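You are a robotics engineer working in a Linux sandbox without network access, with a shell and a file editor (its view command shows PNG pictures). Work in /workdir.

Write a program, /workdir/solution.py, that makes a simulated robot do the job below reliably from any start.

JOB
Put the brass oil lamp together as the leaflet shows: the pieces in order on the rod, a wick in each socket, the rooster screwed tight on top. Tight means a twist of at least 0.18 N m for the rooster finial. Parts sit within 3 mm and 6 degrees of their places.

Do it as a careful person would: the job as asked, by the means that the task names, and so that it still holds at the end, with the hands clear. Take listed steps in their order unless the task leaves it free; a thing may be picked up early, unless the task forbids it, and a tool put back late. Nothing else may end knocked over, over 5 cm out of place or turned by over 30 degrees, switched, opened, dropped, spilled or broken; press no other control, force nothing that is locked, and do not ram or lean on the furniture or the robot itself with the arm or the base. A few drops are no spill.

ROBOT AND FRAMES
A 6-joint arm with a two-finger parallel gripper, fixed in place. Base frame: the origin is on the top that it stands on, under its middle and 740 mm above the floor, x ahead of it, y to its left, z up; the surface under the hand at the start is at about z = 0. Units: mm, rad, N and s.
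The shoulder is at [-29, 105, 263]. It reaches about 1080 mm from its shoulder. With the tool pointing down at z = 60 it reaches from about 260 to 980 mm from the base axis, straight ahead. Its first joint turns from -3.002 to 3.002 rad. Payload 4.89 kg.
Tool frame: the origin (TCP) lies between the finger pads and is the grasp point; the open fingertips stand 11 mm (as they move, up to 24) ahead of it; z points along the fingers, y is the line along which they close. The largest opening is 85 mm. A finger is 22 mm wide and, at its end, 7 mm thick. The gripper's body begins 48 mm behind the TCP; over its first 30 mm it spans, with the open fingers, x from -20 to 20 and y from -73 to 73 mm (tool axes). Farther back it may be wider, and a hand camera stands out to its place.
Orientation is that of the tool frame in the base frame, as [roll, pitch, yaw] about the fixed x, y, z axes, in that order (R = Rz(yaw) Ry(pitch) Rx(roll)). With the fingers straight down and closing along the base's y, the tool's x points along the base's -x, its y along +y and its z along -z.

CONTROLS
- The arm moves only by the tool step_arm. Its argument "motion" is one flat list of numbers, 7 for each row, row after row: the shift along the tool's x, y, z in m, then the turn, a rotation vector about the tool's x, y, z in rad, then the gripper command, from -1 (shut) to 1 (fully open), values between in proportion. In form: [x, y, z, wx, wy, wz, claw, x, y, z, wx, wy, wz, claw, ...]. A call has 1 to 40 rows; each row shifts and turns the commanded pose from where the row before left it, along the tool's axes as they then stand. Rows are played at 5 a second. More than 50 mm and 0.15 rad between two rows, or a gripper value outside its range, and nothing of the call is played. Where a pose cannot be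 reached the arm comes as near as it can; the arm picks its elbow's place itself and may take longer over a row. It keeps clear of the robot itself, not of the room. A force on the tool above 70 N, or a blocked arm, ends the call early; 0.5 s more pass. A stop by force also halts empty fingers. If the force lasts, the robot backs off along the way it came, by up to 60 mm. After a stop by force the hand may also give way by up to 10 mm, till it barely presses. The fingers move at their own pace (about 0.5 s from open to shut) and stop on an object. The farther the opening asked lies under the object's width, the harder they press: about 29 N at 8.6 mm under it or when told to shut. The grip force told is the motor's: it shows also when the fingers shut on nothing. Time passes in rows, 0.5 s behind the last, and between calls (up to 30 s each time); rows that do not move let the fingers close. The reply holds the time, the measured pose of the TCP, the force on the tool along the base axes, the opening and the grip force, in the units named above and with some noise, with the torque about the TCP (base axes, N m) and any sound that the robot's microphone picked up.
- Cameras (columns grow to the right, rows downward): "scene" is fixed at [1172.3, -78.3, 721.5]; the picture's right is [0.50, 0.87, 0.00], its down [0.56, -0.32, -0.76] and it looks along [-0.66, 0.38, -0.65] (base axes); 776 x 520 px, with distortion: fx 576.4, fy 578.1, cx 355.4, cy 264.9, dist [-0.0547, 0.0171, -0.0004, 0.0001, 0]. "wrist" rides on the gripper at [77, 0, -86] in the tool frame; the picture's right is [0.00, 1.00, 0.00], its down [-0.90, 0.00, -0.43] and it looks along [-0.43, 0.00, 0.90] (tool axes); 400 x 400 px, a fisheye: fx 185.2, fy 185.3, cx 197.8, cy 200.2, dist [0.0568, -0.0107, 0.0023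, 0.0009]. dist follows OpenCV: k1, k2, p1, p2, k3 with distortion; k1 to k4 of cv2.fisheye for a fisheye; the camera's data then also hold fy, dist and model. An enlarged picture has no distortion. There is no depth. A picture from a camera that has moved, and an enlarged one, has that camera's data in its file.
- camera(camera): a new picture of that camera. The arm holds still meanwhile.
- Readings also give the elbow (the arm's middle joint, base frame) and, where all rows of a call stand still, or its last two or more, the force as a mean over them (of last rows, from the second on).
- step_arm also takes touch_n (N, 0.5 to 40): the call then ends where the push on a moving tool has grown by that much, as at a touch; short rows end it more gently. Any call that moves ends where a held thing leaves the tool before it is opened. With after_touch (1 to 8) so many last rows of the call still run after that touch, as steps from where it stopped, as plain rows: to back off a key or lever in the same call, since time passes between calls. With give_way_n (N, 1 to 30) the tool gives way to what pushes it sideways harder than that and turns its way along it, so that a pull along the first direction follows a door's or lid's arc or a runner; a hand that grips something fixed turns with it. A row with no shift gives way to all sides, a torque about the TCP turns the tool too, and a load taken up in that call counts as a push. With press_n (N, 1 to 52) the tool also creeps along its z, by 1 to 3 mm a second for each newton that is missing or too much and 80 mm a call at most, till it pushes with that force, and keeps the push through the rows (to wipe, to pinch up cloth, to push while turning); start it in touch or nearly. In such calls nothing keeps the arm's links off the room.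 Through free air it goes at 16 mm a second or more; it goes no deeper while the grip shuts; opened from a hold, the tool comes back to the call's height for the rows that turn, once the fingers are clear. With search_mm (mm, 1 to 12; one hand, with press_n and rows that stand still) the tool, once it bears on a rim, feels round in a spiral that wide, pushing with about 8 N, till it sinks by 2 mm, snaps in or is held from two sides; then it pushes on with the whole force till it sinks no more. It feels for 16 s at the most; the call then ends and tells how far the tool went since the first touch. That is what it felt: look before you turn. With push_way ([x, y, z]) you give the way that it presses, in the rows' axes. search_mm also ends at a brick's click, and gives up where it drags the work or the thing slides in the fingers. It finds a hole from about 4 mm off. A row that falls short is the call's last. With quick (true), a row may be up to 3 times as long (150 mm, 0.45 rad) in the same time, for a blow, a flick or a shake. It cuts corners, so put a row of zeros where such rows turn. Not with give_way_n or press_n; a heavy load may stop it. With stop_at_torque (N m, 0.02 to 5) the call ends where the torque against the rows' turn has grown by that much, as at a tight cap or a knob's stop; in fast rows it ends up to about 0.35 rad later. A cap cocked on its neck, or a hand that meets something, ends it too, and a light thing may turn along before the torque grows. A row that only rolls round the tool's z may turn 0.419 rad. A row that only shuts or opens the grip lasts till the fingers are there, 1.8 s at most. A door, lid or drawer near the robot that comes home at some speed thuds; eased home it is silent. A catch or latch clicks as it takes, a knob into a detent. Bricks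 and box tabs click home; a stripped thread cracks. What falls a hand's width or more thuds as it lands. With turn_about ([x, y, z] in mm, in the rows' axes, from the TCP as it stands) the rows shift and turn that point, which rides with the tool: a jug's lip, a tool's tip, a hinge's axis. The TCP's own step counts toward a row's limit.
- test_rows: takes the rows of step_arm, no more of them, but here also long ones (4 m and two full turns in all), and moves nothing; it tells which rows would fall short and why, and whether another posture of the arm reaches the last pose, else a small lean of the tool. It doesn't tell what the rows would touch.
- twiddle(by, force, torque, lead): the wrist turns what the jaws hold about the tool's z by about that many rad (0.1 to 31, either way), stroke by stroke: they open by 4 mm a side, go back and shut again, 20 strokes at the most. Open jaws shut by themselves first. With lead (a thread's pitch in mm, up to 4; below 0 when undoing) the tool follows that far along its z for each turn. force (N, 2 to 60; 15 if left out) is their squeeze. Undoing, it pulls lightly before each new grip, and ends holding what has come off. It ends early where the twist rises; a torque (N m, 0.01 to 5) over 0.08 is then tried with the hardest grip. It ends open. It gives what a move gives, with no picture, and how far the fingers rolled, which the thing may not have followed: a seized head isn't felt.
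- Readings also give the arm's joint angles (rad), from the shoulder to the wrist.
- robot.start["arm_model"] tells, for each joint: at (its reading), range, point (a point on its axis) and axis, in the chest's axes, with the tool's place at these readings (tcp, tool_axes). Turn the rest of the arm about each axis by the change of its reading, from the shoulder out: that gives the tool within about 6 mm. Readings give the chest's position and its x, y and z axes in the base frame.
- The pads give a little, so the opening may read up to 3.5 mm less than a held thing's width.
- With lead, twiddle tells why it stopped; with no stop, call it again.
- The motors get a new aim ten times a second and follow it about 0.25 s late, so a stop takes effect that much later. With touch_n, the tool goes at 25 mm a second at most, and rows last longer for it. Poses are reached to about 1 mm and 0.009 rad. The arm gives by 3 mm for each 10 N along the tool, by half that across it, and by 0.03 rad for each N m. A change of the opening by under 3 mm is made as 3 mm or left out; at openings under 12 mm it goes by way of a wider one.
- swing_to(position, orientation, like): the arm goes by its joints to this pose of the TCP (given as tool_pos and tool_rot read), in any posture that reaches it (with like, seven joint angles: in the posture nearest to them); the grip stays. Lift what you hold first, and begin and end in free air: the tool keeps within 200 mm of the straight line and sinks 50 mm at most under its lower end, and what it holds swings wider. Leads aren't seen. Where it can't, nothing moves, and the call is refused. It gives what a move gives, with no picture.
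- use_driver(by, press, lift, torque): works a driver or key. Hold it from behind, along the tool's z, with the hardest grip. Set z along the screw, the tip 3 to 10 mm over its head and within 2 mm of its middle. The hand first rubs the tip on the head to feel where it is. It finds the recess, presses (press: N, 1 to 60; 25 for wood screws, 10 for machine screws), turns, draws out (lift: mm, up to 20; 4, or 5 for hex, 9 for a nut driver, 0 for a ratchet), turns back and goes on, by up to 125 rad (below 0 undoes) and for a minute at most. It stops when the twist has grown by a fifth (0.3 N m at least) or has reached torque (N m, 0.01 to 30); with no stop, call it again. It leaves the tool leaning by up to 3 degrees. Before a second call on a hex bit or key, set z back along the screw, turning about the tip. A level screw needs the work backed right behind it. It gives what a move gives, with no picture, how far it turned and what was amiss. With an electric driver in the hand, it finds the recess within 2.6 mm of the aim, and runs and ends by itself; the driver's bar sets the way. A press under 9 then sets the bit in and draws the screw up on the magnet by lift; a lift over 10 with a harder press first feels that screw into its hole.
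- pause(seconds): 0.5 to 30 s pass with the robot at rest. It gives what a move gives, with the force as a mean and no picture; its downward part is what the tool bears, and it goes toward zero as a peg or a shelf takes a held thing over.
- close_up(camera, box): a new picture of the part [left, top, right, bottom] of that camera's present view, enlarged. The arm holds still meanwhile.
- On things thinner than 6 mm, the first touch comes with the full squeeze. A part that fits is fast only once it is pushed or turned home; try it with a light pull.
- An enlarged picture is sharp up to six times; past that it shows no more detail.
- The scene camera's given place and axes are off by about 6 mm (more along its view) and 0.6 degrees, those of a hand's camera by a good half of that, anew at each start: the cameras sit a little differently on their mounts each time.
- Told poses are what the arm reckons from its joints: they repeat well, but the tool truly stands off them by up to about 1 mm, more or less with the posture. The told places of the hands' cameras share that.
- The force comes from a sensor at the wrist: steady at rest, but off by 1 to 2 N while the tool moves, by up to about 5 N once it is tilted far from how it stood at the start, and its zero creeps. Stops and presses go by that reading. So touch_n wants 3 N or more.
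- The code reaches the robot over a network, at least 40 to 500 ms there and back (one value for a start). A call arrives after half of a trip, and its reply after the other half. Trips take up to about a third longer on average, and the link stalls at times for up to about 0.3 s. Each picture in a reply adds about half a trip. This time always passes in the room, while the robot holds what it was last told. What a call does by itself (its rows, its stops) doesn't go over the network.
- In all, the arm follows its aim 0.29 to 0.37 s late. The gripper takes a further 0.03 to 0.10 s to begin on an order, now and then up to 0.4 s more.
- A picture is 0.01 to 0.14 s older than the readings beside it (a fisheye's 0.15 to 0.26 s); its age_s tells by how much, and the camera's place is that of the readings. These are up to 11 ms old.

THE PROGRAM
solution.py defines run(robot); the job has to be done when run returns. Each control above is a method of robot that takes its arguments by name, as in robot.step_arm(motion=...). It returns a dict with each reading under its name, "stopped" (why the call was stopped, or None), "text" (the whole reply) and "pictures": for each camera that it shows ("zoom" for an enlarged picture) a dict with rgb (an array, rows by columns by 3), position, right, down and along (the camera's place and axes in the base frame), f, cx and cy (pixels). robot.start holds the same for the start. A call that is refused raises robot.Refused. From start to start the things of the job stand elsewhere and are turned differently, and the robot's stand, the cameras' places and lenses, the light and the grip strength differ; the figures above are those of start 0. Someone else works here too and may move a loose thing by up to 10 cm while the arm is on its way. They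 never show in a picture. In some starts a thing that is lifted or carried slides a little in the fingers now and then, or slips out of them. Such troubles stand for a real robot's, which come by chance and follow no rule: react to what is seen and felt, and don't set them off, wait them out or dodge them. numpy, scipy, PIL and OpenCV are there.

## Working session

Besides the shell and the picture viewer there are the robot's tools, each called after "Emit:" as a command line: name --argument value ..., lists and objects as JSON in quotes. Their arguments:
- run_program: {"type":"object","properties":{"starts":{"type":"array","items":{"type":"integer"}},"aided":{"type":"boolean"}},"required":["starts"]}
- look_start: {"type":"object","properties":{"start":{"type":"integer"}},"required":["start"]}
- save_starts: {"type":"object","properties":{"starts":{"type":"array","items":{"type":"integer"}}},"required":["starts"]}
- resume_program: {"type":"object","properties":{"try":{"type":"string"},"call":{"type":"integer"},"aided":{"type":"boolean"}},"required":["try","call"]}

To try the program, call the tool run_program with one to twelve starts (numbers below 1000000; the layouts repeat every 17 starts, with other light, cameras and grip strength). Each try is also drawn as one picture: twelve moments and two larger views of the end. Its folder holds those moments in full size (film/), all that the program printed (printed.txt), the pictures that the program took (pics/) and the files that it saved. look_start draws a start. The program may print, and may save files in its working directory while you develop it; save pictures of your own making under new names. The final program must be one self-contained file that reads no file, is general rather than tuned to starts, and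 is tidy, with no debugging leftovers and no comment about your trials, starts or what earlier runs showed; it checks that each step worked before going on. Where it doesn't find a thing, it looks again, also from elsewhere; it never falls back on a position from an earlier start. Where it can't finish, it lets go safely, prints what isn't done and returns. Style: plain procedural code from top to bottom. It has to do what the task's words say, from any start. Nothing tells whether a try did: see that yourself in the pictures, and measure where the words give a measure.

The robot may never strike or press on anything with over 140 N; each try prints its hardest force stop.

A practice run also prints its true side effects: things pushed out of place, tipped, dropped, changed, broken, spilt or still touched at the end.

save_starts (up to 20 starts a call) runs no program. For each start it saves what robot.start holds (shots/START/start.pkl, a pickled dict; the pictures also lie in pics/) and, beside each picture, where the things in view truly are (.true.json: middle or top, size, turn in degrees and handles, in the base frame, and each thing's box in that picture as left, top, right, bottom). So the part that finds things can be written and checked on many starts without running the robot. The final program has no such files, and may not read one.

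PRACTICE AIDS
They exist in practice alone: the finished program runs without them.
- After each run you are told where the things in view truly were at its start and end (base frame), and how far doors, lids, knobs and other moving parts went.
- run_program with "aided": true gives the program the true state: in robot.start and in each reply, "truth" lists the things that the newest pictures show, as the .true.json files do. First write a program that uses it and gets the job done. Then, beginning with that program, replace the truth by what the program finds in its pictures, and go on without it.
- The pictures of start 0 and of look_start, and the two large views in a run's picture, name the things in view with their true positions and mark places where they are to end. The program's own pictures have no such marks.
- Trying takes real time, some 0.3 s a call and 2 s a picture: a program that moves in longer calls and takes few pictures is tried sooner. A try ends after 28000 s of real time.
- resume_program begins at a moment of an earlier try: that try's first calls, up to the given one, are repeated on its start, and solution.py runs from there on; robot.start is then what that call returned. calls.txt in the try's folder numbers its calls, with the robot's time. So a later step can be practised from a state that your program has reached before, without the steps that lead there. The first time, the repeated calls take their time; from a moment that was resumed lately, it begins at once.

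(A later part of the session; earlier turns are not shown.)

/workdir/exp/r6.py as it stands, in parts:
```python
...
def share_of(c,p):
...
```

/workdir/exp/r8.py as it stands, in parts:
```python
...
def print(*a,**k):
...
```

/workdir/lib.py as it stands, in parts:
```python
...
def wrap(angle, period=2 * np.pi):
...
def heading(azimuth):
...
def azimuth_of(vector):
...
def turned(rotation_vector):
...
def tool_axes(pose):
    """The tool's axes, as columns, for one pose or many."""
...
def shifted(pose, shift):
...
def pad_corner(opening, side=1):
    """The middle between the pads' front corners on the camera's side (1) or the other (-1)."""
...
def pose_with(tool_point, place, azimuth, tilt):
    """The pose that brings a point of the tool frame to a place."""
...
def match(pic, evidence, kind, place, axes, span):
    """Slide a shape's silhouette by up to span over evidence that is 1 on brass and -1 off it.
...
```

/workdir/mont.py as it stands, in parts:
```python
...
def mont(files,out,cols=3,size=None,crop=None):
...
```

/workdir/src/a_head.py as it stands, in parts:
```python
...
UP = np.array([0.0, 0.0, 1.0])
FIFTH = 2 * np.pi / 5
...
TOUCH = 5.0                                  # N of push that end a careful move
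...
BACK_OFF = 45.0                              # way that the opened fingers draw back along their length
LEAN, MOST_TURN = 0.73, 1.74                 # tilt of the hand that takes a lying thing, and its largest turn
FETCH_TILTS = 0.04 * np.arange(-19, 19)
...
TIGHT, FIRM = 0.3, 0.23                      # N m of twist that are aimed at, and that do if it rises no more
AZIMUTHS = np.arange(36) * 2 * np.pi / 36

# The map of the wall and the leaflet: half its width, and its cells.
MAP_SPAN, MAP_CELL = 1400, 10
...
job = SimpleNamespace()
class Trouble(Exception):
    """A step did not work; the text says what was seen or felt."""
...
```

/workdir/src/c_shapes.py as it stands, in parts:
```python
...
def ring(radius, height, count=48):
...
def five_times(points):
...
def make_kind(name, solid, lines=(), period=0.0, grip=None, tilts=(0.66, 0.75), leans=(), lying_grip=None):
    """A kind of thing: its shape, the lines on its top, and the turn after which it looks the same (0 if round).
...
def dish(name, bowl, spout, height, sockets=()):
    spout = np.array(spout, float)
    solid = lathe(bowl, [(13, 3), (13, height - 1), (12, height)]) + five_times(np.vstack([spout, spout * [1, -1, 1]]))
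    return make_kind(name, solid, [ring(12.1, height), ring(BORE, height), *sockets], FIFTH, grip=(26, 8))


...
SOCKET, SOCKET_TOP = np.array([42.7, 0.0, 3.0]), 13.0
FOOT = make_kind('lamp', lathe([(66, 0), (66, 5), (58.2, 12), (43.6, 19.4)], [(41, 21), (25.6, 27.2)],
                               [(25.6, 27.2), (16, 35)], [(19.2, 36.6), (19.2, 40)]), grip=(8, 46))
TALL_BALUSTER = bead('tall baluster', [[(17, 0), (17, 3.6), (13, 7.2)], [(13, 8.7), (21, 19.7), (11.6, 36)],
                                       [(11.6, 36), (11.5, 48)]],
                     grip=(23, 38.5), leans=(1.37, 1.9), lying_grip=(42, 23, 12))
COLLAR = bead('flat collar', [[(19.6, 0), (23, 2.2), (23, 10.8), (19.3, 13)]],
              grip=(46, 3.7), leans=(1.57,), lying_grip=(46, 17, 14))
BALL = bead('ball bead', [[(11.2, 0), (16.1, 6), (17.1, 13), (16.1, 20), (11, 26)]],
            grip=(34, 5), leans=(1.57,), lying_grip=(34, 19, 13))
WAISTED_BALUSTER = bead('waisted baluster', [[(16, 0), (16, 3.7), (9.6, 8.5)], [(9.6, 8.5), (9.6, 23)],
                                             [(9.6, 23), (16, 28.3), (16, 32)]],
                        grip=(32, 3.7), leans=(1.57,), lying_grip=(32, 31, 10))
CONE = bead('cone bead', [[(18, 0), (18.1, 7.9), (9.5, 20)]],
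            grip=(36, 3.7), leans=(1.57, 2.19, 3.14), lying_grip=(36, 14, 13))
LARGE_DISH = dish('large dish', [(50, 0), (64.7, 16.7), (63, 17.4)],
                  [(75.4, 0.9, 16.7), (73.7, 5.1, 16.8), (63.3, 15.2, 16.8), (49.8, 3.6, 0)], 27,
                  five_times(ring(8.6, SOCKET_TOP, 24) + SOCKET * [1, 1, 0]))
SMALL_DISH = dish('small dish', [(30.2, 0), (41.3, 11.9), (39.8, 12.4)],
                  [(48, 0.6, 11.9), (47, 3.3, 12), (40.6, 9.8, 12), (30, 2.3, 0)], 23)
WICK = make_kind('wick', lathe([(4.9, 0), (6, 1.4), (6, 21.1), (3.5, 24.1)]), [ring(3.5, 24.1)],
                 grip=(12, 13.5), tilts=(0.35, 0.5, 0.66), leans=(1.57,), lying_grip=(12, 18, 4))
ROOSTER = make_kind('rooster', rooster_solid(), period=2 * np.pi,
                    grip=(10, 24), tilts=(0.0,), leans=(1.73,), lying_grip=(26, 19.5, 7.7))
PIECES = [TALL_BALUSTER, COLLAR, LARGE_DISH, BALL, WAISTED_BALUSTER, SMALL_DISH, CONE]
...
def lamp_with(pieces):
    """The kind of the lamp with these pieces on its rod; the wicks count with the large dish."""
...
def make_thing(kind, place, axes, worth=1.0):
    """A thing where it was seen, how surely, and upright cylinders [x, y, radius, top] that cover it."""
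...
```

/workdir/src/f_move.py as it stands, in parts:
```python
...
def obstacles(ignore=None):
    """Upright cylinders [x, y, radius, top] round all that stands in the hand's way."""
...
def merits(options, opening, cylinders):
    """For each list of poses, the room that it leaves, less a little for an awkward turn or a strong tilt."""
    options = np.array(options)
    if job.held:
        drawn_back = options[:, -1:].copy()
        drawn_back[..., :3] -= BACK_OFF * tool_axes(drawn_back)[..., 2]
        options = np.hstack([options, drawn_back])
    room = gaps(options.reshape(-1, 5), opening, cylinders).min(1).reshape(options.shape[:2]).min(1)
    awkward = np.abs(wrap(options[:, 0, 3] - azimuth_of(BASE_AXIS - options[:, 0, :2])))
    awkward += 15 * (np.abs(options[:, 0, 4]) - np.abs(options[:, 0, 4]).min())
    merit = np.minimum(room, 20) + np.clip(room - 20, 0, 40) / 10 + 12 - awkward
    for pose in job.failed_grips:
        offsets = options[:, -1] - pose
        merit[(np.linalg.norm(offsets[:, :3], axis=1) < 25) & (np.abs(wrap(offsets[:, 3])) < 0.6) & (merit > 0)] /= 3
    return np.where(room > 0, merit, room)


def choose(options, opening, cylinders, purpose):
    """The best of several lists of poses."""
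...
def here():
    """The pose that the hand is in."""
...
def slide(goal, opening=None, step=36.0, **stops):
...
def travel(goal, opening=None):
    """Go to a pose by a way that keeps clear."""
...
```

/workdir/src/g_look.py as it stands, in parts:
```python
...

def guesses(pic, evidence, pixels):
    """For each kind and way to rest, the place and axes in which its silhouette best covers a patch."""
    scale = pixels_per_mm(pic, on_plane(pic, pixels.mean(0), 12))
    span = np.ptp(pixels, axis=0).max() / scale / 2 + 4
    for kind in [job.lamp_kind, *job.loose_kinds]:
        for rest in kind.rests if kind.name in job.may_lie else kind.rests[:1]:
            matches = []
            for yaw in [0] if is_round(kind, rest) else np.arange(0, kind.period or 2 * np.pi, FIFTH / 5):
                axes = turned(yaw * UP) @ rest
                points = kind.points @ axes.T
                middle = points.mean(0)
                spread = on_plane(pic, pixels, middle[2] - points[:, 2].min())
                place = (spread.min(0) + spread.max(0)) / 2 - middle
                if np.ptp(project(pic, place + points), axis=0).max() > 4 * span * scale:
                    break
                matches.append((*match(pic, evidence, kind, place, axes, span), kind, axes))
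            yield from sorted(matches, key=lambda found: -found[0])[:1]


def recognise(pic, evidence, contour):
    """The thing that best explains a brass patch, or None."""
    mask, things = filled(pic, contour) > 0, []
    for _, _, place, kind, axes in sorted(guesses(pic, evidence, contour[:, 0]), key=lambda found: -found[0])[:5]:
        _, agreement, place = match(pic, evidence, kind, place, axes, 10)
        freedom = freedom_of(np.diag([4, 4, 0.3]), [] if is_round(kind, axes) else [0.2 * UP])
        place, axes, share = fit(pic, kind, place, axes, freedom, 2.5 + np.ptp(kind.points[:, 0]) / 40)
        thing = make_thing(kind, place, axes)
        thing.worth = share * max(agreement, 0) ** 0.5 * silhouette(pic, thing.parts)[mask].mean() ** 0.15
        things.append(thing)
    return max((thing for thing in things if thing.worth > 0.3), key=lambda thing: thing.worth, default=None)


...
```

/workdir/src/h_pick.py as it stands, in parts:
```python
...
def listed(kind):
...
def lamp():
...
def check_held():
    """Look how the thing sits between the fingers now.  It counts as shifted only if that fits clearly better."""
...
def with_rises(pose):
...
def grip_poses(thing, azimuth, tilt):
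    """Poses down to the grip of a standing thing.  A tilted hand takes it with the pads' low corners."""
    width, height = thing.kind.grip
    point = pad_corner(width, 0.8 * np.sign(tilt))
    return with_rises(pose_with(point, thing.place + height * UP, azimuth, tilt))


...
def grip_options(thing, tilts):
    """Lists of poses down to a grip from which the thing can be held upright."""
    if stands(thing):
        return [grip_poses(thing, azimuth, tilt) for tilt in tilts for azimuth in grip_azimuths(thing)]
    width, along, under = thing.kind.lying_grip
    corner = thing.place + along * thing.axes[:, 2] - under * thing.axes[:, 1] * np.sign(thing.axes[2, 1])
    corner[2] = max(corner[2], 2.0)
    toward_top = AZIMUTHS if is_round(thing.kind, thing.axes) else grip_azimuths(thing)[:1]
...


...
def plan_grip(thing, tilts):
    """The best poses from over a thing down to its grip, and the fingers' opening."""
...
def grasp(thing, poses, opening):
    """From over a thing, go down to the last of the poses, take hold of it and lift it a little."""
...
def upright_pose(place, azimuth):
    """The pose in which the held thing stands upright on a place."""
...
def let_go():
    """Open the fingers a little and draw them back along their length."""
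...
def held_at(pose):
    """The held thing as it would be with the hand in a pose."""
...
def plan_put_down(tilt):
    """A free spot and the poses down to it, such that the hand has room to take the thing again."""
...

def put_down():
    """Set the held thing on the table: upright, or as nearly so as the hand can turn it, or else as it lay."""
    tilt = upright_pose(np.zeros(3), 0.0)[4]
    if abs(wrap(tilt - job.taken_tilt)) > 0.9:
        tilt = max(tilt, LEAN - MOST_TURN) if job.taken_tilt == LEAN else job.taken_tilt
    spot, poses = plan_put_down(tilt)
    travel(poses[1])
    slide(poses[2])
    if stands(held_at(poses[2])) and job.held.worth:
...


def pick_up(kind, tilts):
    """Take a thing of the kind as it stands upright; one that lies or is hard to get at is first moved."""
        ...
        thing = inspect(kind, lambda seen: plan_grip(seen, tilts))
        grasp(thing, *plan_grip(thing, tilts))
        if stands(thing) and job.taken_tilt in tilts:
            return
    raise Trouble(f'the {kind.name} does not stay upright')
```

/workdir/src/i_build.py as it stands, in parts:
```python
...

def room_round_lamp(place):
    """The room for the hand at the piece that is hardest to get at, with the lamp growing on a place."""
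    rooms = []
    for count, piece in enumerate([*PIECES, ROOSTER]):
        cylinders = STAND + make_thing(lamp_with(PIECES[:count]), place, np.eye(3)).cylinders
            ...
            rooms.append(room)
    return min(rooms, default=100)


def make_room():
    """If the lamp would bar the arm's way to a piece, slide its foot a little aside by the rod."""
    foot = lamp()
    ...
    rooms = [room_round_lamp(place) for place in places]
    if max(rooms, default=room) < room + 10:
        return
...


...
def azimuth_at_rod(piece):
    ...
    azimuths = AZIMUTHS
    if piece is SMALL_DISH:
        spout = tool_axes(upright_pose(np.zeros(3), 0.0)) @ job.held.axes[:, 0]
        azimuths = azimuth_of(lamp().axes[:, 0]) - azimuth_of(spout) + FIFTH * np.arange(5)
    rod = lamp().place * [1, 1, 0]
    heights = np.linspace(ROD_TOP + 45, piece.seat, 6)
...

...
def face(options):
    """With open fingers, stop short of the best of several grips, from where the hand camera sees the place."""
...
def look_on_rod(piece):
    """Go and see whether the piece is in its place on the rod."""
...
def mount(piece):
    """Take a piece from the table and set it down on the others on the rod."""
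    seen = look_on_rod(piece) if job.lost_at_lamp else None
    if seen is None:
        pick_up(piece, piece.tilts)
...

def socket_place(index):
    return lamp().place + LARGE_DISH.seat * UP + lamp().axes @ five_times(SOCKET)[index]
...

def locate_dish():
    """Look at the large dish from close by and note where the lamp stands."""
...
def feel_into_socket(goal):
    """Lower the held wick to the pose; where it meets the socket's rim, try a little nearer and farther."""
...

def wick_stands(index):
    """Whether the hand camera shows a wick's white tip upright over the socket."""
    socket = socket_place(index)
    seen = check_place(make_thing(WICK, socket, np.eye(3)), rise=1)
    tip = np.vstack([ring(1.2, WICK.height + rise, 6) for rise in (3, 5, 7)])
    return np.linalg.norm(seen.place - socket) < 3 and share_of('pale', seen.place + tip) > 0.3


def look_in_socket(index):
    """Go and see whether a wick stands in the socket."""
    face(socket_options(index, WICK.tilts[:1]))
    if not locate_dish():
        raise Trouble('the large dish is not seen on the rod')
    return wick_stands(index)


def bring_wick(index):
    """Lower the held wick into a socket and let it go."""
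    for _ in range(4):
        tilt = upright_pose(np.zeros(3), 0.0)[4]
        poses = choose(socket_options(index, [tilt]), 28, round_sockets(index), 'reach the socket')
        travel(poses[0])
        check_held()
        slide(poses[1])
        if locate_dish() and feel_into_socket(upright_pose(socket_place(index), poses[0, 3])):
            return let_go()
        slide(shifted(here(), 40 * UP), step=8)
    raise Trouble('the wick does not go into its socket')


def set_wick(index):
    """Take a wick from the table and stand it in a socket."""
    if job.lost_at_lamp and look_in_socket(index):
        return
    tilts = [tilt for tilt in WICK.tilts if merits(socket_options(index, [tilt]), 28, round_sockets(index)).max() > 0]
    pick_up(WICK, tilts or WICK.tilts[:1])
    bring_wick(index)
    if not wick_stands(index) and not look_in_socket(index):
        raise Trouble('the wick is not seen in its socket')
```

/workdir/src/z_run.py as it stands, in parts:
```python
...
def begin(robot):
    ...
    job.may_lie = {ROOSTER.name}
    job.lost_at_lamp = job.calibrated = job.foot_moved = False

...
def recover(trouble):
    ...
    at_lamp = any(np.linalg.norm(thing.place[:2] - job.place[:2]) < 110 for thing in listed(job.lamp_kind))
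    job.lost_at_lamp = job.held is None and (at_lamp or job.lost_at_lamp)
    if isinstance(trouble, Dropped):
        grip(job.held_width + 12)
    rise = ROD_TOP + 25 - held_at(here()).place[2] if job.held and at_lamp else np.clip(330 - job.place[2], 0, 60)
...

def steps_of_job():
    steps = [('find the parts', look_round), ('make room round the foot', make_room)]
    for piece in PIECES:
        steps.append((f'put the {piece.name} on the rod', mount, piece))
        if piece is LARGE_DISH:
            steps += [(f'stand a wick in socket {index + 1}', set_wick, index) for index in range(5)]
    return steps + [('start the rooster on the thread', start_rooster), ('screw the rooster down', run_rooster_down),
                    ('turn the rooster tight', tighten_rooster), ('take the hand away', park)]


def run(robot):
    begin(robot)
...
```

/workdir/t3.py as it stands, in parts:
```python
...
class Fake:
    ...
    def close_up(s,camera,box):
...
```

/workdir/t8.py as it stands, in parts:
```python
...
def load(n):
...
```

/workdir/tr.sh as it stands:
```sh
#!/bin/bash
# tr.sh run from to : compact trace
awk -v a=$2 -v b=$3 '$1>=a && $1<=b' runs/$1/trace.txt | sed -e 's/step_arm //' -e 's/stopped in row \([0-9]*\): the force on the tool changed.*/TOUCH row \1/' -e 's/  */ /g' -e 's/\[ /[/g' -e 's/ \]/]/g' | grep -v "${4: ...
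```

```bash
cd /workdir; grep -h "leant" runs/029_*/trace.txt | cut -c1-60,130-260 | head -20; grep -l "leant" runs/029_*/trace.txt; ./tr.sh 029_start1013 412 530 "fit check_held\|settle<\|rec scene [^w]" 150 | awk '{k=$1" "$2" "$3; if (k!=p) print; p=k}' | head -90; python3 -c "
from mont import mont
import glob
r='runs/029_start1013/'
fs=[r+f'fit_{i:04d}_3.jpg' for i in (385,401,420,436,474,490,506)]+glob.glob(r+'fit_0456_1.2*')
mont(fs,'v/a.png',4)
"
```

```text
402 step_arm grasp<pick_up t 651.0 n 3 [834.9 -53.5  25.7] ethe forearm leant on something, up to 9 N']
403 step_arm grip<grasp t 652.4 n 2 [834.7 -53.4  25.8] err the forearm leant on something, up to 9 N']
404 step_arm grasp<pick_up t 654.1 n 5 [834.  -52.9  48.4] e ['the forearm leant on something, up to 8 N']
runs/029_start1013/trace.txt
412 travel<inspect t 676.4 n 30 [568.1 -211.3 146.3] err [2.1 -0.7 -0.2] F [-0.5 1.2 0.6] T [-0.12 -0.01 0.05] w 27.7 
413 rec wrist wick [563.1 -205.1 11.7] 0.51
414 travel<grasp t 682.3 n 23 [564.8 -205.9 158.] err [1.9 -0.8 -0.5] F [-0.1 -0.9 -0.2] T [0.14 -0.07 0.06] w 27.7 
415 grasp<pick_up t 686.8 n 5 [563.5 -204.9 72.8] err [0.6 0.2 -0.7] F [-0. -0.8 0.1] T [0.11 -0.04 0.05] w 27.7 
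420 fit check_place<grasp wick [564.39 -205.31 0.01] d [1.3 -0.19 0.01] turn [0. 0. 0.] share 0.08
420 PRINT Trouble: the wick is not between the open fingers.
421 recover<attempt t 696.5 n 9 [562.7 -203.7 98.7] err [-0.1 0.3 0.3] F [-0.2 -0.6 -0.2] T [0.06 -0.06 0.01] w 27.7 
422 travel<park t 699.8 n 13 [457. -334.4 400.8] err [-0.6 0.7 0.8] F [-0.3 0.3 0.3] T [0.05 -0.01 -0.01] w 27.7 
424 rec scene wick [558.7 -197.8 6.] 0.45
426 rec scene waisted baluster [971.9 -163.8 15.8] 0.73
428 travel<inspect t 709.0 n 11 [551.2 -185.1 147.1] err [-0.4 0.4 0.6] F [0.5 -2. 0.6] T [0.27 -0.01 0.07] w 27.7 
429 rec wrist wick [556.3 -191.2 11.7] 0.62
430 travel<grasp t 711.9 n 9 [556.2 -191. 159.4] err [0. 0.1 0.9] F [0. -0.7 -0.4] T [0.1 0. 0.02] w 27.7 
431 grasp<pick_up t 716.4 n 5 [556.2 -190.9 74.3] err [0. 0.2 0.8] F [-0.2 -0.8 0.1] T [0.1 -0.05 0.05] w 27.7 
436 fit check_place<grasp wick [556.15 -191.62 0.01] d [-0.18 -0.44 -0.] turn [0. 0. 0.] share 0.14
436 PRINT Trouble: the wick is not between the open fingers.
437 recover<attempt t 726.1 n 8 [555.7 -190.9 98.4] err [-0.1 -0.4 0.1] F [-0.1 -0.8 -0.4] T [0.12 -0.08 0.05] w 27.7 
438 travel<park t 729.5 n 13 [458.3 -334.9 400.9] err [0.7 0.2 0.9] F [-0.4 0.4 0.4] T [-0.02 0.04 0.] w 27.7 
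440 rec scene wick [559. -197.9 6.] 0.59
442 rec scene waisted baluster [971.9 -163.8 15.8] 0.73
444 travel<inspect t 738.2 n 11 [552.4 -185.8 146.5] err [0.4 -0.3 -0.] F [0.3 -2.2 0.6] T [0.28 0. 0.08] w 27.7 
445 rec wrist wick [558.5 -195.3 6.] 0.41
446 travel<grasp t 739.9 n 3 [551.7 -183.1 146.6] err [0.2 -0.2 0.1] F [0.4 -2.1 0.] T [0.25 0. 0.04] w 27.7 
447 grasp<pick_up t 744.4 n 5 [551.2 -183.2 61.7] err [-0.3 -0.3 0.2] F [0.5 -2.2 0.1] T [0.28 0.05 0.03] w 27.7 
452 fit check_place<grasp wick [564.48 -206.74 5.72] d [0.18 -1.35 -0.27] turn [-0. 0. 0.] share 0.64
453 grasp<pick_up t 751.7 n 3 [552.2 -183.7 26.7] err [-0.1 0.2 0.2] F [0.2 -2.2 0.1] T [0.25 -0.04 0.07] w 27.7 
454 grip<grasp t 753.0 n 2 [552.2 -183.6 26.6] err [-0.1 0.3 0.1] F [0.2 -2.2 0.1] T [0.23 -0.01 0.05] w 12.1 
455 grasp<pick_up t 754.7 n 5 [551.2 -184.4 48.7] err [-0.5 -0.1 0.2] F [0.2 -2. -0.4] T [0.22 -0.01 0.05] w 12.1 
456 PRINT Trouble: the wick does not sit in the fingers as it should.
457 recover<attempt t 758.6 n 8 [551.3 -184.4 108.8] err [-0.3 -0.2 0.2] F [0.4 -2.3 -0.3] T [0.23 0. 0.03] w 12.1 
458 travel<put_down t 762.8 n 17 [570.5 -218.2 97.2] err [0. -0. 1.1] F [-0.5 1.1 0.7] T [-0.17 -0.05 0.03] w 12.1 
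459 put_down<recover t 764.2 n 4 [570.3 -218.5 60.9] err [-0.2 -0.3 -0.2] F [-0.4 1.4 0.3] T [-0.2 -0.03 0.07] w 12.1 
460 put_down<recover t 766.1 n 5 [570.6 -218.3 41.6] err [0.1 -0.1 3.5] F [-0.8 1.8 7.4] T [-0.16 -0.03 0.07] w 12.1 TOUCH row 5
461 put_down<recover t 767.3 n 21 [570.7 -218.4 41.6] err [0.2 -0.2 27.5] F [-0.2 1. 1.6] T [-0.17 -0.04 0.06] w 12.1 TOUCH row 3
462 grip<let_go t 768.6 n 2 [570.7 -218.4 41.6] err [0. 0. 0.] F [-0.4 1.3 0.9] T [-0.19 -0.06 0.06] w 24.6 
463 let_go<put_down t 770.5 n 6 [586.7 -247.2 71.4] err [-0.7 0.2 -0.3] F [-0.5 1.4 0.6] T [-0.16 -0.02 0.04] w 24.6 
464 travel<inspect t 774.3 n 15 [559.4 -199.1 173.9] err [-0.8 1.1 0.] F [-0.1 -0.6 0.2] T [0.12 -0.01 0.03] w 27.7 
465 rec wrist cone bead [790. -70.4 9.3] 0.86
466 travel<inspect t 776.9 n 7 [565. -218.7 145.8] err [-0.3 0.7 -0.7] F [-0.2 -2.2 0.7] T [0.23 -0.04 0.11] w 27.7 
467 rec wrist wick [574. -225.9 11.6] 0.54
468 travel<grasp t 779.6 n 8 [573.3 -225.2 158.] err [-0.6 0.6 -0.5] F [-0.1 -0.8 -0.5] T [0.11 -0.06 0.04] w 27.7 
469 grasp<pick_up t 784.1 n 5 [572.7 -225.7 72.9] err [-1.2 0.1 -0.6] F [0.1 -0.8 0.] T [0.11 0. 0.05] w 27.7 
474 fit check_place<grasp wick [574.72 -226.06 0.01] d [0.68 -0.19 0.02] turn [0. 0. 0.] share 0.13
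474 PRINT Trouble: the wick is not between the open fingers.
475 recover<attempt t 793.7 n 8 [574.1 -225.9 98.7] err [-0.6 0.3 0.2] F [-0.3 -0.7 -0.1] T [0.15 -0.08 0.06] w 27.7 
476 travel<park t 797.1 n 13 [456. -332.8 400.3] err [-1.6 2.3 0.3] F [-0.4 -0. 0.5] T [0.03 -0.01 0.] w 27.7 
478 rec scene wick [577.6 -230.4 6.] 0.73
480 rec scene waisted baluster [971.9 -163.8 15.8] 0.72
482 travel<inspect t 805.3 n 11 [566.8 -219.6 146.2] err [-1.2 0.4 -0.3] F [0.2 -1.7 0.6] T [0.19 -0.07 0.12] w 27.7 
483 rec wrist wick [573.9 -225.7 11.6] 0.54
484 travel<grasp t 808.0 n 8 [572.6 -224.6 159.] err [-1.2 1. 0.5] F [-0.3 -0.8 -0.4] T [0.13 -0.02 0.03] w 27.7 
485 grasp<pick_up t 812.5 n 5 [573.4 -225.4 73.7] err [-0.4 0.2 0.2] F [-0.2 -1. 0.2] T [0.14 -0.1 0.08] w 27.7 
490 fit check_place<grasp wick [574.93 -226.09 0.01] d [1.01 -0.42 0.01] turn [0. 0. 0.] share 0.14
490 PRINT Trouble: the wick is not between the open fingers.
491 recover<attempt t 822.2 n 9 [574.2 -225.4 98.6] err [0.1 0.4 0.7] F [-0.2 -1. -0.2] T [0.14 -0.07 0.04] w 27.7 
492 travel<park t 825.5 n 13 [456.7 -331.8 401.5] err [-0.9 3.3 1.5] F [-0.5 0.1 0.3] T [0.02 0. 0.] w 27.7 
494 rec scene wick [577.7 -230.5 6.] 0.7
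496 rec scene waisted baluster [971.9 -163.8 15.8] 0.73
498 travel<inspect t 833.9 n 11 [567.8 -219. 146.7] err [-0.3 1.1 0.2] F [0.2 -1.9 0.8] T [0.26 -0.01 0.13] w 27.7 
499 rec wrist wick [573.7 -225.7 11.7] 0.51
500 travel<grasp t 836.7 n 8 [573.2 -224.3 159.2] err [-0.4 1.3 0.7] F [-0.1 -0.6 -0.4] T [0.12 -0.04 0.02] w 27.7 
501 grasp<pick_up t 841.2 n 5 [573.3 -224.9 74.1] err [-0.3 0.7 0.6] F [-0.2 -0.9 0.1] T [0.14 0. 0.05] w 27.7 
506 fit check_place<grasp wick [574.94 -225.93 0.01] d [1.19 -0.28 0.01] turn [0. 0. 0.] share 0.13
506 PRINT Trouble: the wick is not between the open fingers.
507 recover<attempt t 850.9 n 9 [573.6 -224.7 98.1] err [0. 0.1 -0.1] F [-0.3 -1. -0.2] T [0.13 -0.1 0.04] w 27.7 
508 travel<park t 854.2 n 13 [458.3 -334.2 400.2] err [0.7 0.9 0.2] F [-0.4 0.1 0.6] T [0.04 0.02 -0.01] w 27.7 
510 rec scene wick [577.8 -230.5 6.] 0.67
512 rec scene waisted baluster [971.9 -163.8 15.8] 0.73
514 travel<inspect t 863.0 n 11 [568.5 -220.6 147.] err [0.3 -0.6 0.5] F [-0.1 -2.1 0.8] T [0.29 -0.02 0.14] w 27.7 
515 rec wrist wick [576.4 -228.6 6.] 0.57
516 travel<grasp t 864.7 n 3 [567.5 -218.4 146.7] err [1.2 0.2 0.2] F [-0.1 -2.1 0.4] T [0.28 -0.03 0.14] w 27.7 
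517 grasp<pick_up t 869.3 n 5 [566.8 -219. 61.6] err [0.5 -0.4 0.1] F [-0.2 -2.2 0.5] T [0.3 -0.04 0.17] w 27.7 
522 fit check_place<grasp wick [585.41 -238.92 5.96] d [0.73 -2.12 -0.04] turn [0. 0. -3.5] share 0.79
523 grasp<pick_up t 876.6 n 3 [566.7 -219.9 26.7] err [0. 0.4 -0.2] F [-0.2 -2.2 0.4] T [0.28 -0.01 0.14] w 27.7 
524 grip<grasp t 878.1 n 2 [567.6 -220.9 26.8] err [0.9 -0.6 -0.1] F [-0.2 -2. 0.5] T [0.21 0.01 0.09] w 12.1 
525 grasp<pick_up t 879.8 n 5 [567.3 -220.5 48.1] err [0.2 0.2 -0.4] F [-0. -2.4 0.1] T [0.24 -0.03 0.12] w 12.1 
527 travel<put_down t 884.7 n 19 [575.8 -253.9 95.3] err [0.1 -0.8 -0.6] F [0.1 0.7 0.8] T [-0.12 0. 0.11] w 12.1 
528 put_down<pick_up t 886.0 n 3 [576.1 -253.5 60.5] err [0.4 -0.4 -0.4] F [0.2 0.6 -0.] T [-0.07 0.02 0.08] w 12.1 
530 put_down<pick_up t 888.3 n 5 [575.7 -253.8 37.6] err [0. -0.7 -0.3] F [0. 0.6 0.7] T [-0.12 -0.01 0.12] w 12.1 
```

View /workdir/v/a.png

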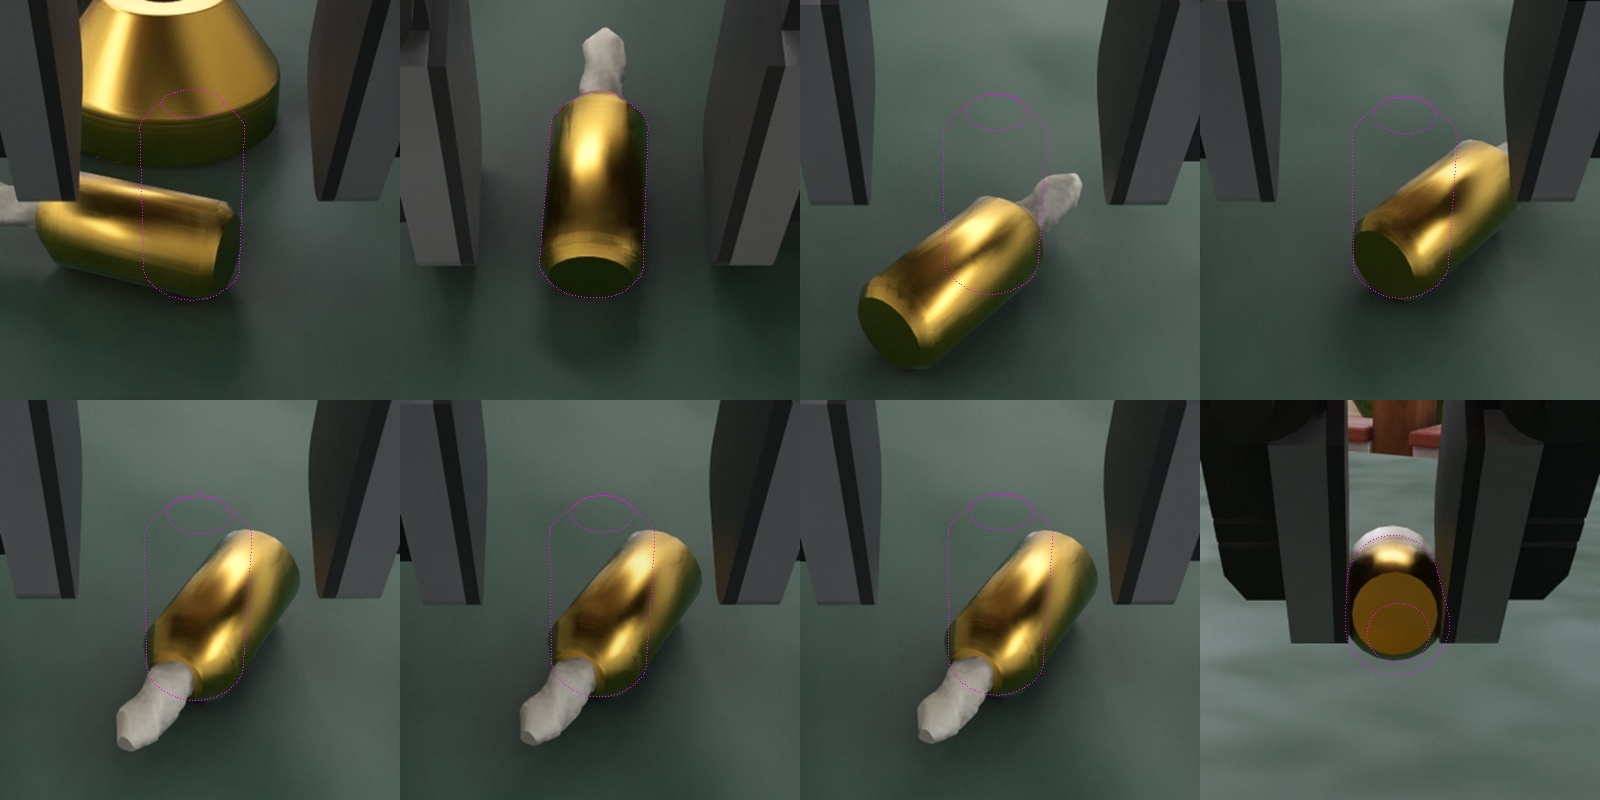

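```bash
cd /workdir; ./tr.sh 029_start1020 402 412 "fit check_held" 190; grep -h "grip<grasp" runs/029_start1020/trace.txt | head -3; python3 - <<'E'
import pickle
L=pickle.load(open('/workdir/runs/029_start1020/log.pkl','rb'))
print(L[408][2]['text'][:900])
E
```

```text
402 put_down<pick_up t 659.3 n 4 [736.2 308.4 61.4] err [1.2 0.6 2.] F [-2.7 -2.8 -0.5] T [0.1 -0.36 -0.42] w 25.6 
404 put_down<pick_up t 661.8 n 5 [737.4 308. 36.6] err [1.3 1.1 1.9] F [-2.8 -3.2 0.7] T [-0.01 -0.39 -0.45] w 25.6 
405 put_down<pick_up t 665.2 n 20 [738.7 307.8 22.] err [2.6 0.9 11.3] F [-2.7 -3. 2.3] T [0.07 -0.35 -0.45] w 25.6 TOUCH row 14
406 grip<let_go t 666.5 n 2 [738.6 307.8 21.9] err [-0.1 0. -0.1] F [-3. -3.5 1.8] T [0.07 -0.38 -0.5] w 37.6 
407 let_go<put_down t 668.6 n 6 [766.7 282.7 42.7] err [-2.6 0.8 0.5] F [-3.3 -3.3 1.4] T [0.09 -0.32 -0.47] w 37.6 
408 travel<inspect t 670.2 n 21 [759.6 287. 105.6] err [36.6 -34. -61.1] F [-3.3 -2.6 0.7] T [0.13 -0.34 -0.37] w 25.6 
408 PRINT Trouble: the arm did not get where it was sent (None).
409 recover<attempt t 672.5 n 9 [757.7 286.8 139.8] err [-1.9 -0.2 -25.8] F [-3.2 -1.6 0.6] T [0.06 -0.34 -0.3] w 25.6 
410 travel<park t 676.7 n 17 [341.8 253.3 399.7] err [-0.9 -0.6 -0.3] F [-0.2 -0.2 -0.2] T [0.03 0.05 -0.02] w 25.6 
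412 rec scene lamp [498.3 313.8 115.2] 0.75
33 step_arm grip<grasp t 45.2 n 2 [332.1 283.1  61.6] err [-0.4 -0.2 -0.5] F [-0.2 -2.7  1.2] T [ 0.18 -0.11 -0.09] w 22.8   
62 step_arm grip<grasp t 97.2 n 2 [453.8 430.3  25.4] err [-0.5 -0.2  0.9] F [ 0.6 -4.   2.4] T [0.28 0.12 0.16] w 45.6   
92 step_arm grip<grasp t 147.2 n 2 [240.1 405.5  31.3] err [0.6 0.8 0.1] F [-0.6 -3.8  2.5] T [ 0.12 -0.08  0.01] w 24.0   
time_s: 670.2
tool_pos: [759.6, 287.0, 105.6]
tool_rot: [3.129, -0.981, 2.597]
contact_force: [-3.3, -2.6, 0.7]
wrist_torque: [0.13, -0.34, -0.37]
gripper_width: 25.6
finger_force: 0.0
joint angles: [0.052, 1.492, 0.0, 0.023, 0.63, 1.072, 0.365]
elbow: [482.9, 29.1, 296.0]
out of reach, approached as far as the arm can: row 4 (row 4: joint 3 at its end (1 is at the shoulder); short by 3.0 mm and 0.052 rad)
joints allow a turn about the tool's z of: [2.618, -3.316]
chest position: [0.2, -0.2, 263.1]
chest axes: [[1.0, 0.0001, -0.0001], [-0.0001, 1.0, 0.0], [0.0001, 0.0, 1.0]]
```

```bash
cd /workdir; cp -r src src_029; python3 - <<'E'
import re
def sub(f,a,b,n=1):
    s=open(f).read(); assert s.count(a)>=1,(f,a); open(f,'w').write(s.replace(a,b) if n==0 else s.replace(a,b,n))
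c='src/c_shapes.py'
sub(c,"grip=(26, 8))","grip=(26, 6.7))")
sub(c,"grip=(8, 46))","grip=(8, 45))")
sub(c,"grip=(23, 38.5)","grip=(23, 37.2)")
sub(c,"grip=(46, 3.7)","grip=(46, 2.4)")
sub(c,"grip=(34, 5)","grip=(34, 3.7)")
sub(c,"grip=(32, 3.7)","grip=(32, 2.4)")
sub(c,"grip=(36, 3.7), leans=(1.57, 2.19, 3.14), lying_grip=(36, 14, 13))","grip=(36, 2.4), tilts=(0.0, 0.15), leans=(2.19, 1.57, 3.14), lying_grip=(36, 14, 13))")
sub(c,"grip=(12, 13.5)","grip=(12, 12.6)")
sub(c,"ROOSTER = make_kind(","WICK_TIP = np.vstack([ring(1.0, WICK.height + rise, 6) for rise in (2.5, 4.5, 6.5, 8.5)])\nROOSTER = make_kind(")
h='src/h_pick.py'
sub(h,'''    point = pad_corner(width, 0.8 * np.sign(tilt))
    return with_rises(pose_with(point, thing.place + height * UP, azimuth, tilt))''','''    side = np.clip(2.3 * tilt, -0.8, 0.8)
    height += 10.5 * (1 - abs(side)) * abs(np.sin(tilt))
    return with_rises(pose_with(pad_corner(width, side), thing.place + height * UP, azimuth, tilt))''')
sub(h,'''    corner = thing.place + along * thing.axes[:, 2] - under * thing.axes[:, 1] * np.sign(thing.axes[2, 1])''',
'''    corner = thing.place + along * thing.axes[:, 2] - under * thing.axes[:, 1] * thing.axes[2, 1]''')
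sub(h,'''def put_down():
    """Set the held thing on the table: upright, or as nearly so as the hand can turn it, or else as it lay."""
    tilt = upright_pose(np.zeros(3), 0.0)[4]
    if abs(wrap(tilt - job.taken_tilt)) > 0.9:
        tilt = max(tilt, LEAN - MOST_TURN) if job.taken_tilt == LEAN else job.taken_tilt
    spot, poses = plan_put_down(tilt)
''','''def tilt_to_rest():
    """The hand's tilt in which the held thing comes to rest upright, or else on its side, or else as it lay."""
    upright = upright_pose(np.zeros(3), 0.0)[4]
    if abs(wrap(upright - job.taken_tilt)) < 0.9:
        return upright
    tilts = [upright + np.arccos(rest[2, 2]) for rest in job.held.kind.rests if job.taken_tilt == LEAN]
    return next((max(tilt, LOW_TILT) for tilt in tilts if LOW_TILT - 0.7 < tilt < LEAN), job.taken_tilt)


def put_down():
    """Set the held thing on a free spot of the table."""
    spot, poses = plan_put_down(tilt_to_rest())
    tilt = poses[0, 4]
''')
sub(h,'''def pick_up(kind, tilts):''','''def draw_clear():
    """Take the held thing out from under the rim of the lamp's dish."""
    thing = held_at(here())
    points = np.vstack(thing.parts)
    for stand in listed(job.lamp_kind):
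        short = max(radius + 8 - np.linalg.norm(points[:, :2] - (x, y), axis=1).min()
                    for x, y, radius, top in stand.cylinders if top > points[:, 2].min())
        if short > 0:
            slide(shifted(here(), short * heading(azimuth_of(thing.middle - stand.place))), step=8, touch_n=TOUCH)


def pick_up(kind, tilts):''')
sub(h,'''        grasp(thing, *plan_grip(thing, tilts))
''','''        grasp(thing, *plan_grip(thing, tilts))
        draw_clear()
''')
sub('src/a_head.py',"LEAN, MOST_TURN = 0.73, 1.74                 # tilt of the hand that takes a lying thing, and its largest turn","LEAN, LOW_TILT = 0.73, -1.01                 # tilts of the hand that takes a lying thing and that stands it up")
f='src/f_move.py'
sub(f,'''        drawn_back = options[:, -1:].copy()
        drawn_back[..., :3] -= BACK_OFF * tool_axes(drawn_back)[..., 2]
''','''        drawn_back = options[:, [-1, -1]]
        drawn_back[..., :3] += np.outer([0, 60], UP) - BACK_OFF * tool_axes(drawn_back)[..., 2]
''')
g='src/g_look.py'
sub(g,'''def guesses(pic, evidence, pixels):''','''def tip_share(kind, place, axes):
    """How much of a wick's white tip the last close-up shows where it would be."""
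    if kind is not WICK:
        return 0.0
    return max(share_of('pale', place + shift + WICK_TIP @ axes.T) for shift in [0, *ring(1.5, 0, 6)])


def guesses(pic, evidence, pixels):''')
sub(g,'''                matches.append((*match(pic, evidence, kind, place, axes, span), kind, axes))
''','''                area, _, place = match(pic, evidence, kind, place, axes, span)
                matches.append((area + 50 * tip_share(kind, place, axes), place, kind, axes))
''')
sub(g,"for _, _, place, kind, axes in sorted(guesses","for _, place, kind, axes in sorted(guesses")
sub(g,'''        things.append(thing)
    return max(''','''        thing.worth *= 1 + 0.4 * tip_share(kind, place, axes)
        things.append(thing)
    return max(''')
i='src/i_build.py'
s=open(i).read()
a=s.index('def socket_place(index):'); b=s.index('def locate_dish():')
s=s[:a]+s[b:]
sock='''def socket_place(stand, index):
    return stand.place + LARGE_DISH.seat * UP + stand.axes @ five_times(SOCKET)[index]


def socket_options(stand, index, tilts):
    """Lists of poses that take a wick down into a socket of the lamp."""
    wick = make_thing(WICK, socket_place(stand, index), np.eye(3))
    outward = azimuth_of(wick.place - stand.place)
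    return [grip_poses(wick, outward + turn, tilt) for tilt in tilts for turn in np.arange(-0.75, 0.8, 0.15)]


def round_socket(stand, index):
    """The obstacles for a hand that works at one socket: the lamp's stem, the other wicks, and all else."""
    stem = [(x, y, radius, top) for x, y, radius, top in stand.cylinders
            if top > LARGE_DISH.seat + 20 and np.hypot(*stand.place[:2] - (x, y)) < 3]
    wicks = [(*socket_place(stand, other)[:2], 6, LARGE_DISH.seat + 40) for other in range(5) if other != index]
    return obstacles(lamp()) + stem + wicks


def room_at_socket(stand, index, tilts):
    return merits(socket_options(stand, index, tilts), 28, round_socket(stand, index)).max()


def rooms_at_sockets(place):
    """For each turn of the large dish on a lamp at a place, the room at the socket that is hardest to get at."""
    stands = [make_thing(lamp_with(PIECES[:3]), place, turned(yaw * UP)) for yaw in DISH_YAWS]
    return np.array([min(room_at_socket(stand, index, WICK.tilts[:2]) for index in range(5)) for stand in stands])


'''
s=s.replace('def room_round_lamp(place):',sock+'def room_round_lamp(place):')
open(i,'w').write(s)
sub(i,'''    """The room for the hand at the piece that is hardest to get at, with the lamp growing on a place."""
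    rooms = []
''','''    """The room for the hand at the piece or socket that is hardest to get at, with the lamp growing on a place."""
    rooms = [rooms_at_sockets(place).max() - 17]
''')
sub(i,"return min(rooms, default=100)","return min(rooms)")
sub(i,'''"""If the lamp would bar the arm's way to a piece, slide its foot a little aside by the rod."""''','''"""If the arm would not get at a piece or a socket, slide the lamp's foot a little aside by the rod."""''')
sub(i,"    if max(rooms, default=room) < room + 10:","    if max(rooms, default=room) < room + 5:")
sub(i,'''    if piece is SMALL_DISH:
        spout = tool_axes(upright_pose(np.zeros(3), 0.0)) @ job.held.axes[:, 0]
        azimuths = azimuth_of(lamp().axes[:, 0]) - azimuth_of(spout) + FIFTH * np.arange(5)
''','''    if piece.period == FIFTH:
        spout = tool_axes(upright_pose(np.zeros(3), 0.0)) @ job.held.axes[:, 0]
        yaws = job.dish_yaws if piece is LARGE_DISH else [job.lamp_yaw]
        azimuths = [yaw + k * FIFTH - azimuth_of(spout) for yaw in yaws for k in range(5)]
''')
sub(i,'''    seen = look_on_rod(piece) if job.lost_at_lamp else None
''','''    if piece is LARGE_DISH:
        rooms = rooms_at_sockets(lamp().place)
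        job.dish_yaws = DISH_YAWS[rooms > rooms.max() - 4]
    seen = look_on_rod(piece) if job.lost_at_lamp else None
''')
s=open(i).read()
a=s.index('def wick_stands(index):')
s=s[:a]+'''def wick_stands(index):
    """Whether the hand camera shows a wick's white tip upright over the socket."""
    socket = socket_place(lamp(), index)
    close_up('wrist', socket + WICK_TIP, 16)
    return tip_share(WICK, socket, np.eye(3)) > 0.6


def look_in_socket(index):
    """Go and see whether a wick stands in the socket."""
    face(socket_options(lamp(), index, WICK.tilts))
    if not locate_dish():
        raise Trouble('the large dish is not seen on the rod')
    return wick_stands(index)


def bring_wick(index):
    """Lower the held wick into a socket and let it go."""
    for _ in range(4):
        tilt, stand = upright_pose(np.zeros(3), 0.0)[4], lamp()
        poses = choose(socket_options(stand, index, [tilt]), 28, round_socket(stand, index), 'reach the socket')
        travel(poses[0])
        check_held()
        slide(poses[1])
        if locate_dish() and feel_into_socket(upright_pose(socket_place(lamp(), index), poses[0, 3])):
            return let_go()
        slide(shifted(here(), 40 * UP), step=8)
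    raise Trouble('the wick does not go into its socket')


def set_wick(index):
    """Take a wick from the table and stand it in a socket."""
    if job.lost_at_lamp and look_in_socket(index):
        return
    rooms = np.array([room_at_socket(lamp(), index, [tilt]) for tilt in WICK.tilts])
    if rooms.max() < -4:
        raise Trouble('the hand has no room at the socket')
    pick_up(WICK, [tilt for tilt, room in zip(WICK.tilts, rooms) if room > rooms.max() - 6])
    bring_wick(index)
    if not wick_stands(index) and not look_in_socket(index):
        raise Trouble('the wick is not seen in its socket')


def keep_wick(index):
    """If anything has fallen, see that the socket still has its wick."""
    if job.fallen and not look_in_socket(index):
        set_wick(index)


'''
open(i,'w').write(s)
sub('src/a_head.py',"AZIMUTHS = np.arange(36) * 2 * np.pi / 36\n","AZIMUTHS = np.arange(36) * 2 * np.pi / 36\nDISH_YAWS = np.arange(6) * FIFTH / 6\n")
z='src/z_run.py'
sub(z,"job.lost_at_lamp = job.calibrated = job.foot_moved = False","job.lost_at_lamp = job.fallen = job.calibrated = job.foot_moved = False")
sub(z,"    job.lost_at_lamp = job.held is None and (at_lamp or job.lost_at_lamp)\n    if isinstance(trouble, Dropped):\n","    job.lost_at_lamp = job.lost_at_lamp or at_lamp and job.held is None\n    if isinstance(trouble, Dropped):\n        job.fallen = LARGE_DISH not in job.loose_kinds\n")
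s=open(z).read()
a=s.index('def steps_of_job():'); b=s.index('def run(robot):')
s=s[:a]+'''def steps_of_job():
    pieces = [(f'put the {piece.name} on the rod', mount, piece) for piece in PIECES]
    wicks = [(f'stand a wick in socket {index + 1}', set_wick, index) for index in range(5)]
    checks = [(f'see to the wick in socket {index + 1}', keep_wick, index) for index in range(5)]
    return [('find the parts', look_round), ('make room round the foot', make_room),
            *pieces[:3], *wicks, *pieces[3:5], *checks, *pieces[5:],
            ('start the rooster on the thread', start_rooster), ('screw the rooster down', run_rooster_down),
            ('turn the rooster tight', tighten_rooster), *checks, ('take the hand away', park)]


'''+s[b:]
open(z,'w').write(s)
E
grep -n "MOST_TURN\|round_sockets" src/*.py; ./build.sh exp/dev.py exp/r6.py; python3 -c "import lib"; cat t3.py; ls exp; cat exp/r7.py exp/r8.py 2>/dev/null
```

```text
1819 solution.py
import pickle,sys,time,numpy as np,cv2,json
import lib as S
from lib import *
class Fake:
    Refused=Exception
    def __init__(s,n):
        s.start=pickle.load(open(f'shots/{n}/start.pkl','rb')); s.p=np.array(s.start['tool_pos']); s.R=Rotation.from_euler('xyz',s.start['tool_rot']).as_matrix(); s.n=0
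    def camera(s,camera): return dict(pictures={camera:dict(s.start['pictures'][camera])})
    def step_arm(s,motion,**k):
        for r in np.reshape(motion,(-1,7)):
            assert np.linalg.norm(r[:3])<=0.05 and np.linalg.norm(r[3:6])<=0.15
            s.p=s.p+s.R@r[:3]*1000; s.R=s.R@turned(r[3:6])
        return dict(tool_pos=s.p,tool_rot=Rotation.from_matrix(s.R).as_euler('xyz'),gripper_width=85.2,stopped=None)
    def close_up(s,camera,box):
        s.n+=1
        p=s.start['pictures'][camera]; z=776/(box[2]-box[0]); q={k:p[k] for k in('position','right','down','along')}
        q.update(f=p['f']*z,cx=(p['cx']-box[0])*z,cy=(p['cy']-box[1])*z)
        u,v=np.meshgrid(np.arange(776.),np.arange(519.)); P=p['position']+1000*(((u-q['cx'])/q['f'])[...,None]*p['right']+((v-q['cy'])/q['f'])[...,None]*p['down']+p['along'])
        q['rgb']=cv2.remap(p['rgb'],project(p,P).astype('f4'),None,cv2.INTER_CUBIC); return dict(pictures=dict(zoom=q))
for n in map(int,sys.argv[1:] if __name__=="__main__" else []):
    r=Fake(n); t=time.time(); begin(r); map_room(); survey(); print(n,time.time()-t,r.n,here(),len(job.rack)); print([(t.kind.name,t.middle.round().tolist()) for t in job.things])
dev.py
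gather.py
r1.py
r2.py
r3.py
r4.py
r5.py
r6.py
r7.py
r8.py
rec.py
sv.py
def run(robot):
    begin(robot)
    T={t['name']:t for t in robot.start['truth']}
    tip=np.r_[T['oil lamp foot']['centre'][:2],239.0]
    slide(np.r_[job.place[:2],420,here()[3:]])
    # leaflet
    for x in (440,470,510,550,575,610):
        slide(np.r_[x,-200,330,np.pi,0],0.0)
        slide(np.r_[x,-200,30,np.pi,0],step=5,touch_n=4)
        print('leaflet',x,job.place,'tip z',job.place[2]-24,(job.reply['stopped'] or '')[:30],job.force)
        slide(np.r_[x,-200,330,np.pi,0])
    def pose_for(a,s,h):
        p=np.r_[tip[:2],200,0,0.66]
        for _ in range(30):
            q,links=solve_arm(p[None]); ahead=heading(q[0,0]); side=np.cross(UP,ahead)
            p[:3]+=0.7*(tip-a*ahead-s*side+h*UP-links[0][1][0]); p[3]=q[0,0]+np.pi
        return p
    for a,s in [(0,0),(0,25),(0,-25),(0,-50),(25,0),(45,0),(-25,0),(-50,0),(0,60),(0,100),(0,134),(0,165)]:
        slide(pose_for(a,s,160)); slide(pose_for(a,s,110))
        for h in np.arange(106,10,-2.5):
            play([pose_for(a,s,h)],rest=0)
            if 'leant' in job.reply['text'] or job.reply['stopped']: break
        q,links=solve_arm(here()[None]); ahead=heading(q[0,0]); side=np.cross(UP,ahead); d=tip-links[0][1][0]
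        print('tip from forearm end',(a,s),np.round([d@ahead,d@side,d[2]],1),'forearm slope',round(q[0,1]+q[0,2],2),[l for l in job.reply['text'].split('\n') if 'leant' in l])
        slide(pose_for(a,s,160),step=10)
        tip[:2]=[t for t in robot.camera(camera='scene')['truth'] if 'foot' in t['name']][0]['centre'][:2] if any('foot' in t['name'] for t in robot.camera(camera='scene')['truth']) else tip[:2]
_run,_attempt,_print=run,attempt,print
def print(*a,**k):
    _print(len(job.robot.log)-1,*a,**k); job.robot.say('PRINT',*a)
NAMES={'oil lamp foot':'lamp','flat lamp collar':'flat collar','large oil dish':'large dish','small oil dish':'small dish','lamp wick':'wick','rooster finial':'rooster'}
def run(robot):
    robot=Rec(robot)
    try:
        begin(robot); ok=attempt(look_round); checkpoint('looked')
        truth={}
        for _,_,o in robot.log:
            for t in o.get('truth',[]): truth[(t['name'],round(t['centre'][0]/5),round(t['centre'][1]/5))]=t
        out=[]; used=set()
        for t in truth.values():
            n=NAMES.get(t['name'],t['name'])
            if 'leaflet' in n or 'rack' in n: continue
            c=np.array(t['centre']); near=min(job.things,key=lambda th:np.linalg.norm(th.middle[:2]-c[:2])); d=np.linalg.norm(near.middle[:2]-c[:2])
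            if d<35: used.add(id(near))
            out.append(f"{n.split()[0]}:{d:.0f}/{near.worth:.1f}" if near.kind.name==n and d<35 else f"{n} MISSED({near.kind.name} {d:.0f})")
        out+=[f'FALSE {th.kind.name} {th.middle.round()} {th.worth:.2f}' for th in job.things if id(th) not in used]
        print(ok,'turn',round(Rotation.from_matrix(job.scene_turn).magnitude(),3),*out)
        for t in truth.values():
            c=np.array(t['centre'])
            if 'leaflet' in t['name']: print('leaflet front',round(job.leaflet_front-c@job.wall_normal),'wall',round(job.wall_front-c@job.wall_normal),job.wall_normal)
            if 'rack' in t['name']: print('rack',(np.mean(job.rack,0)[:2]-c[:2]).round() if job.rack else None,len(job.rack))
    finally: robot.save()
```

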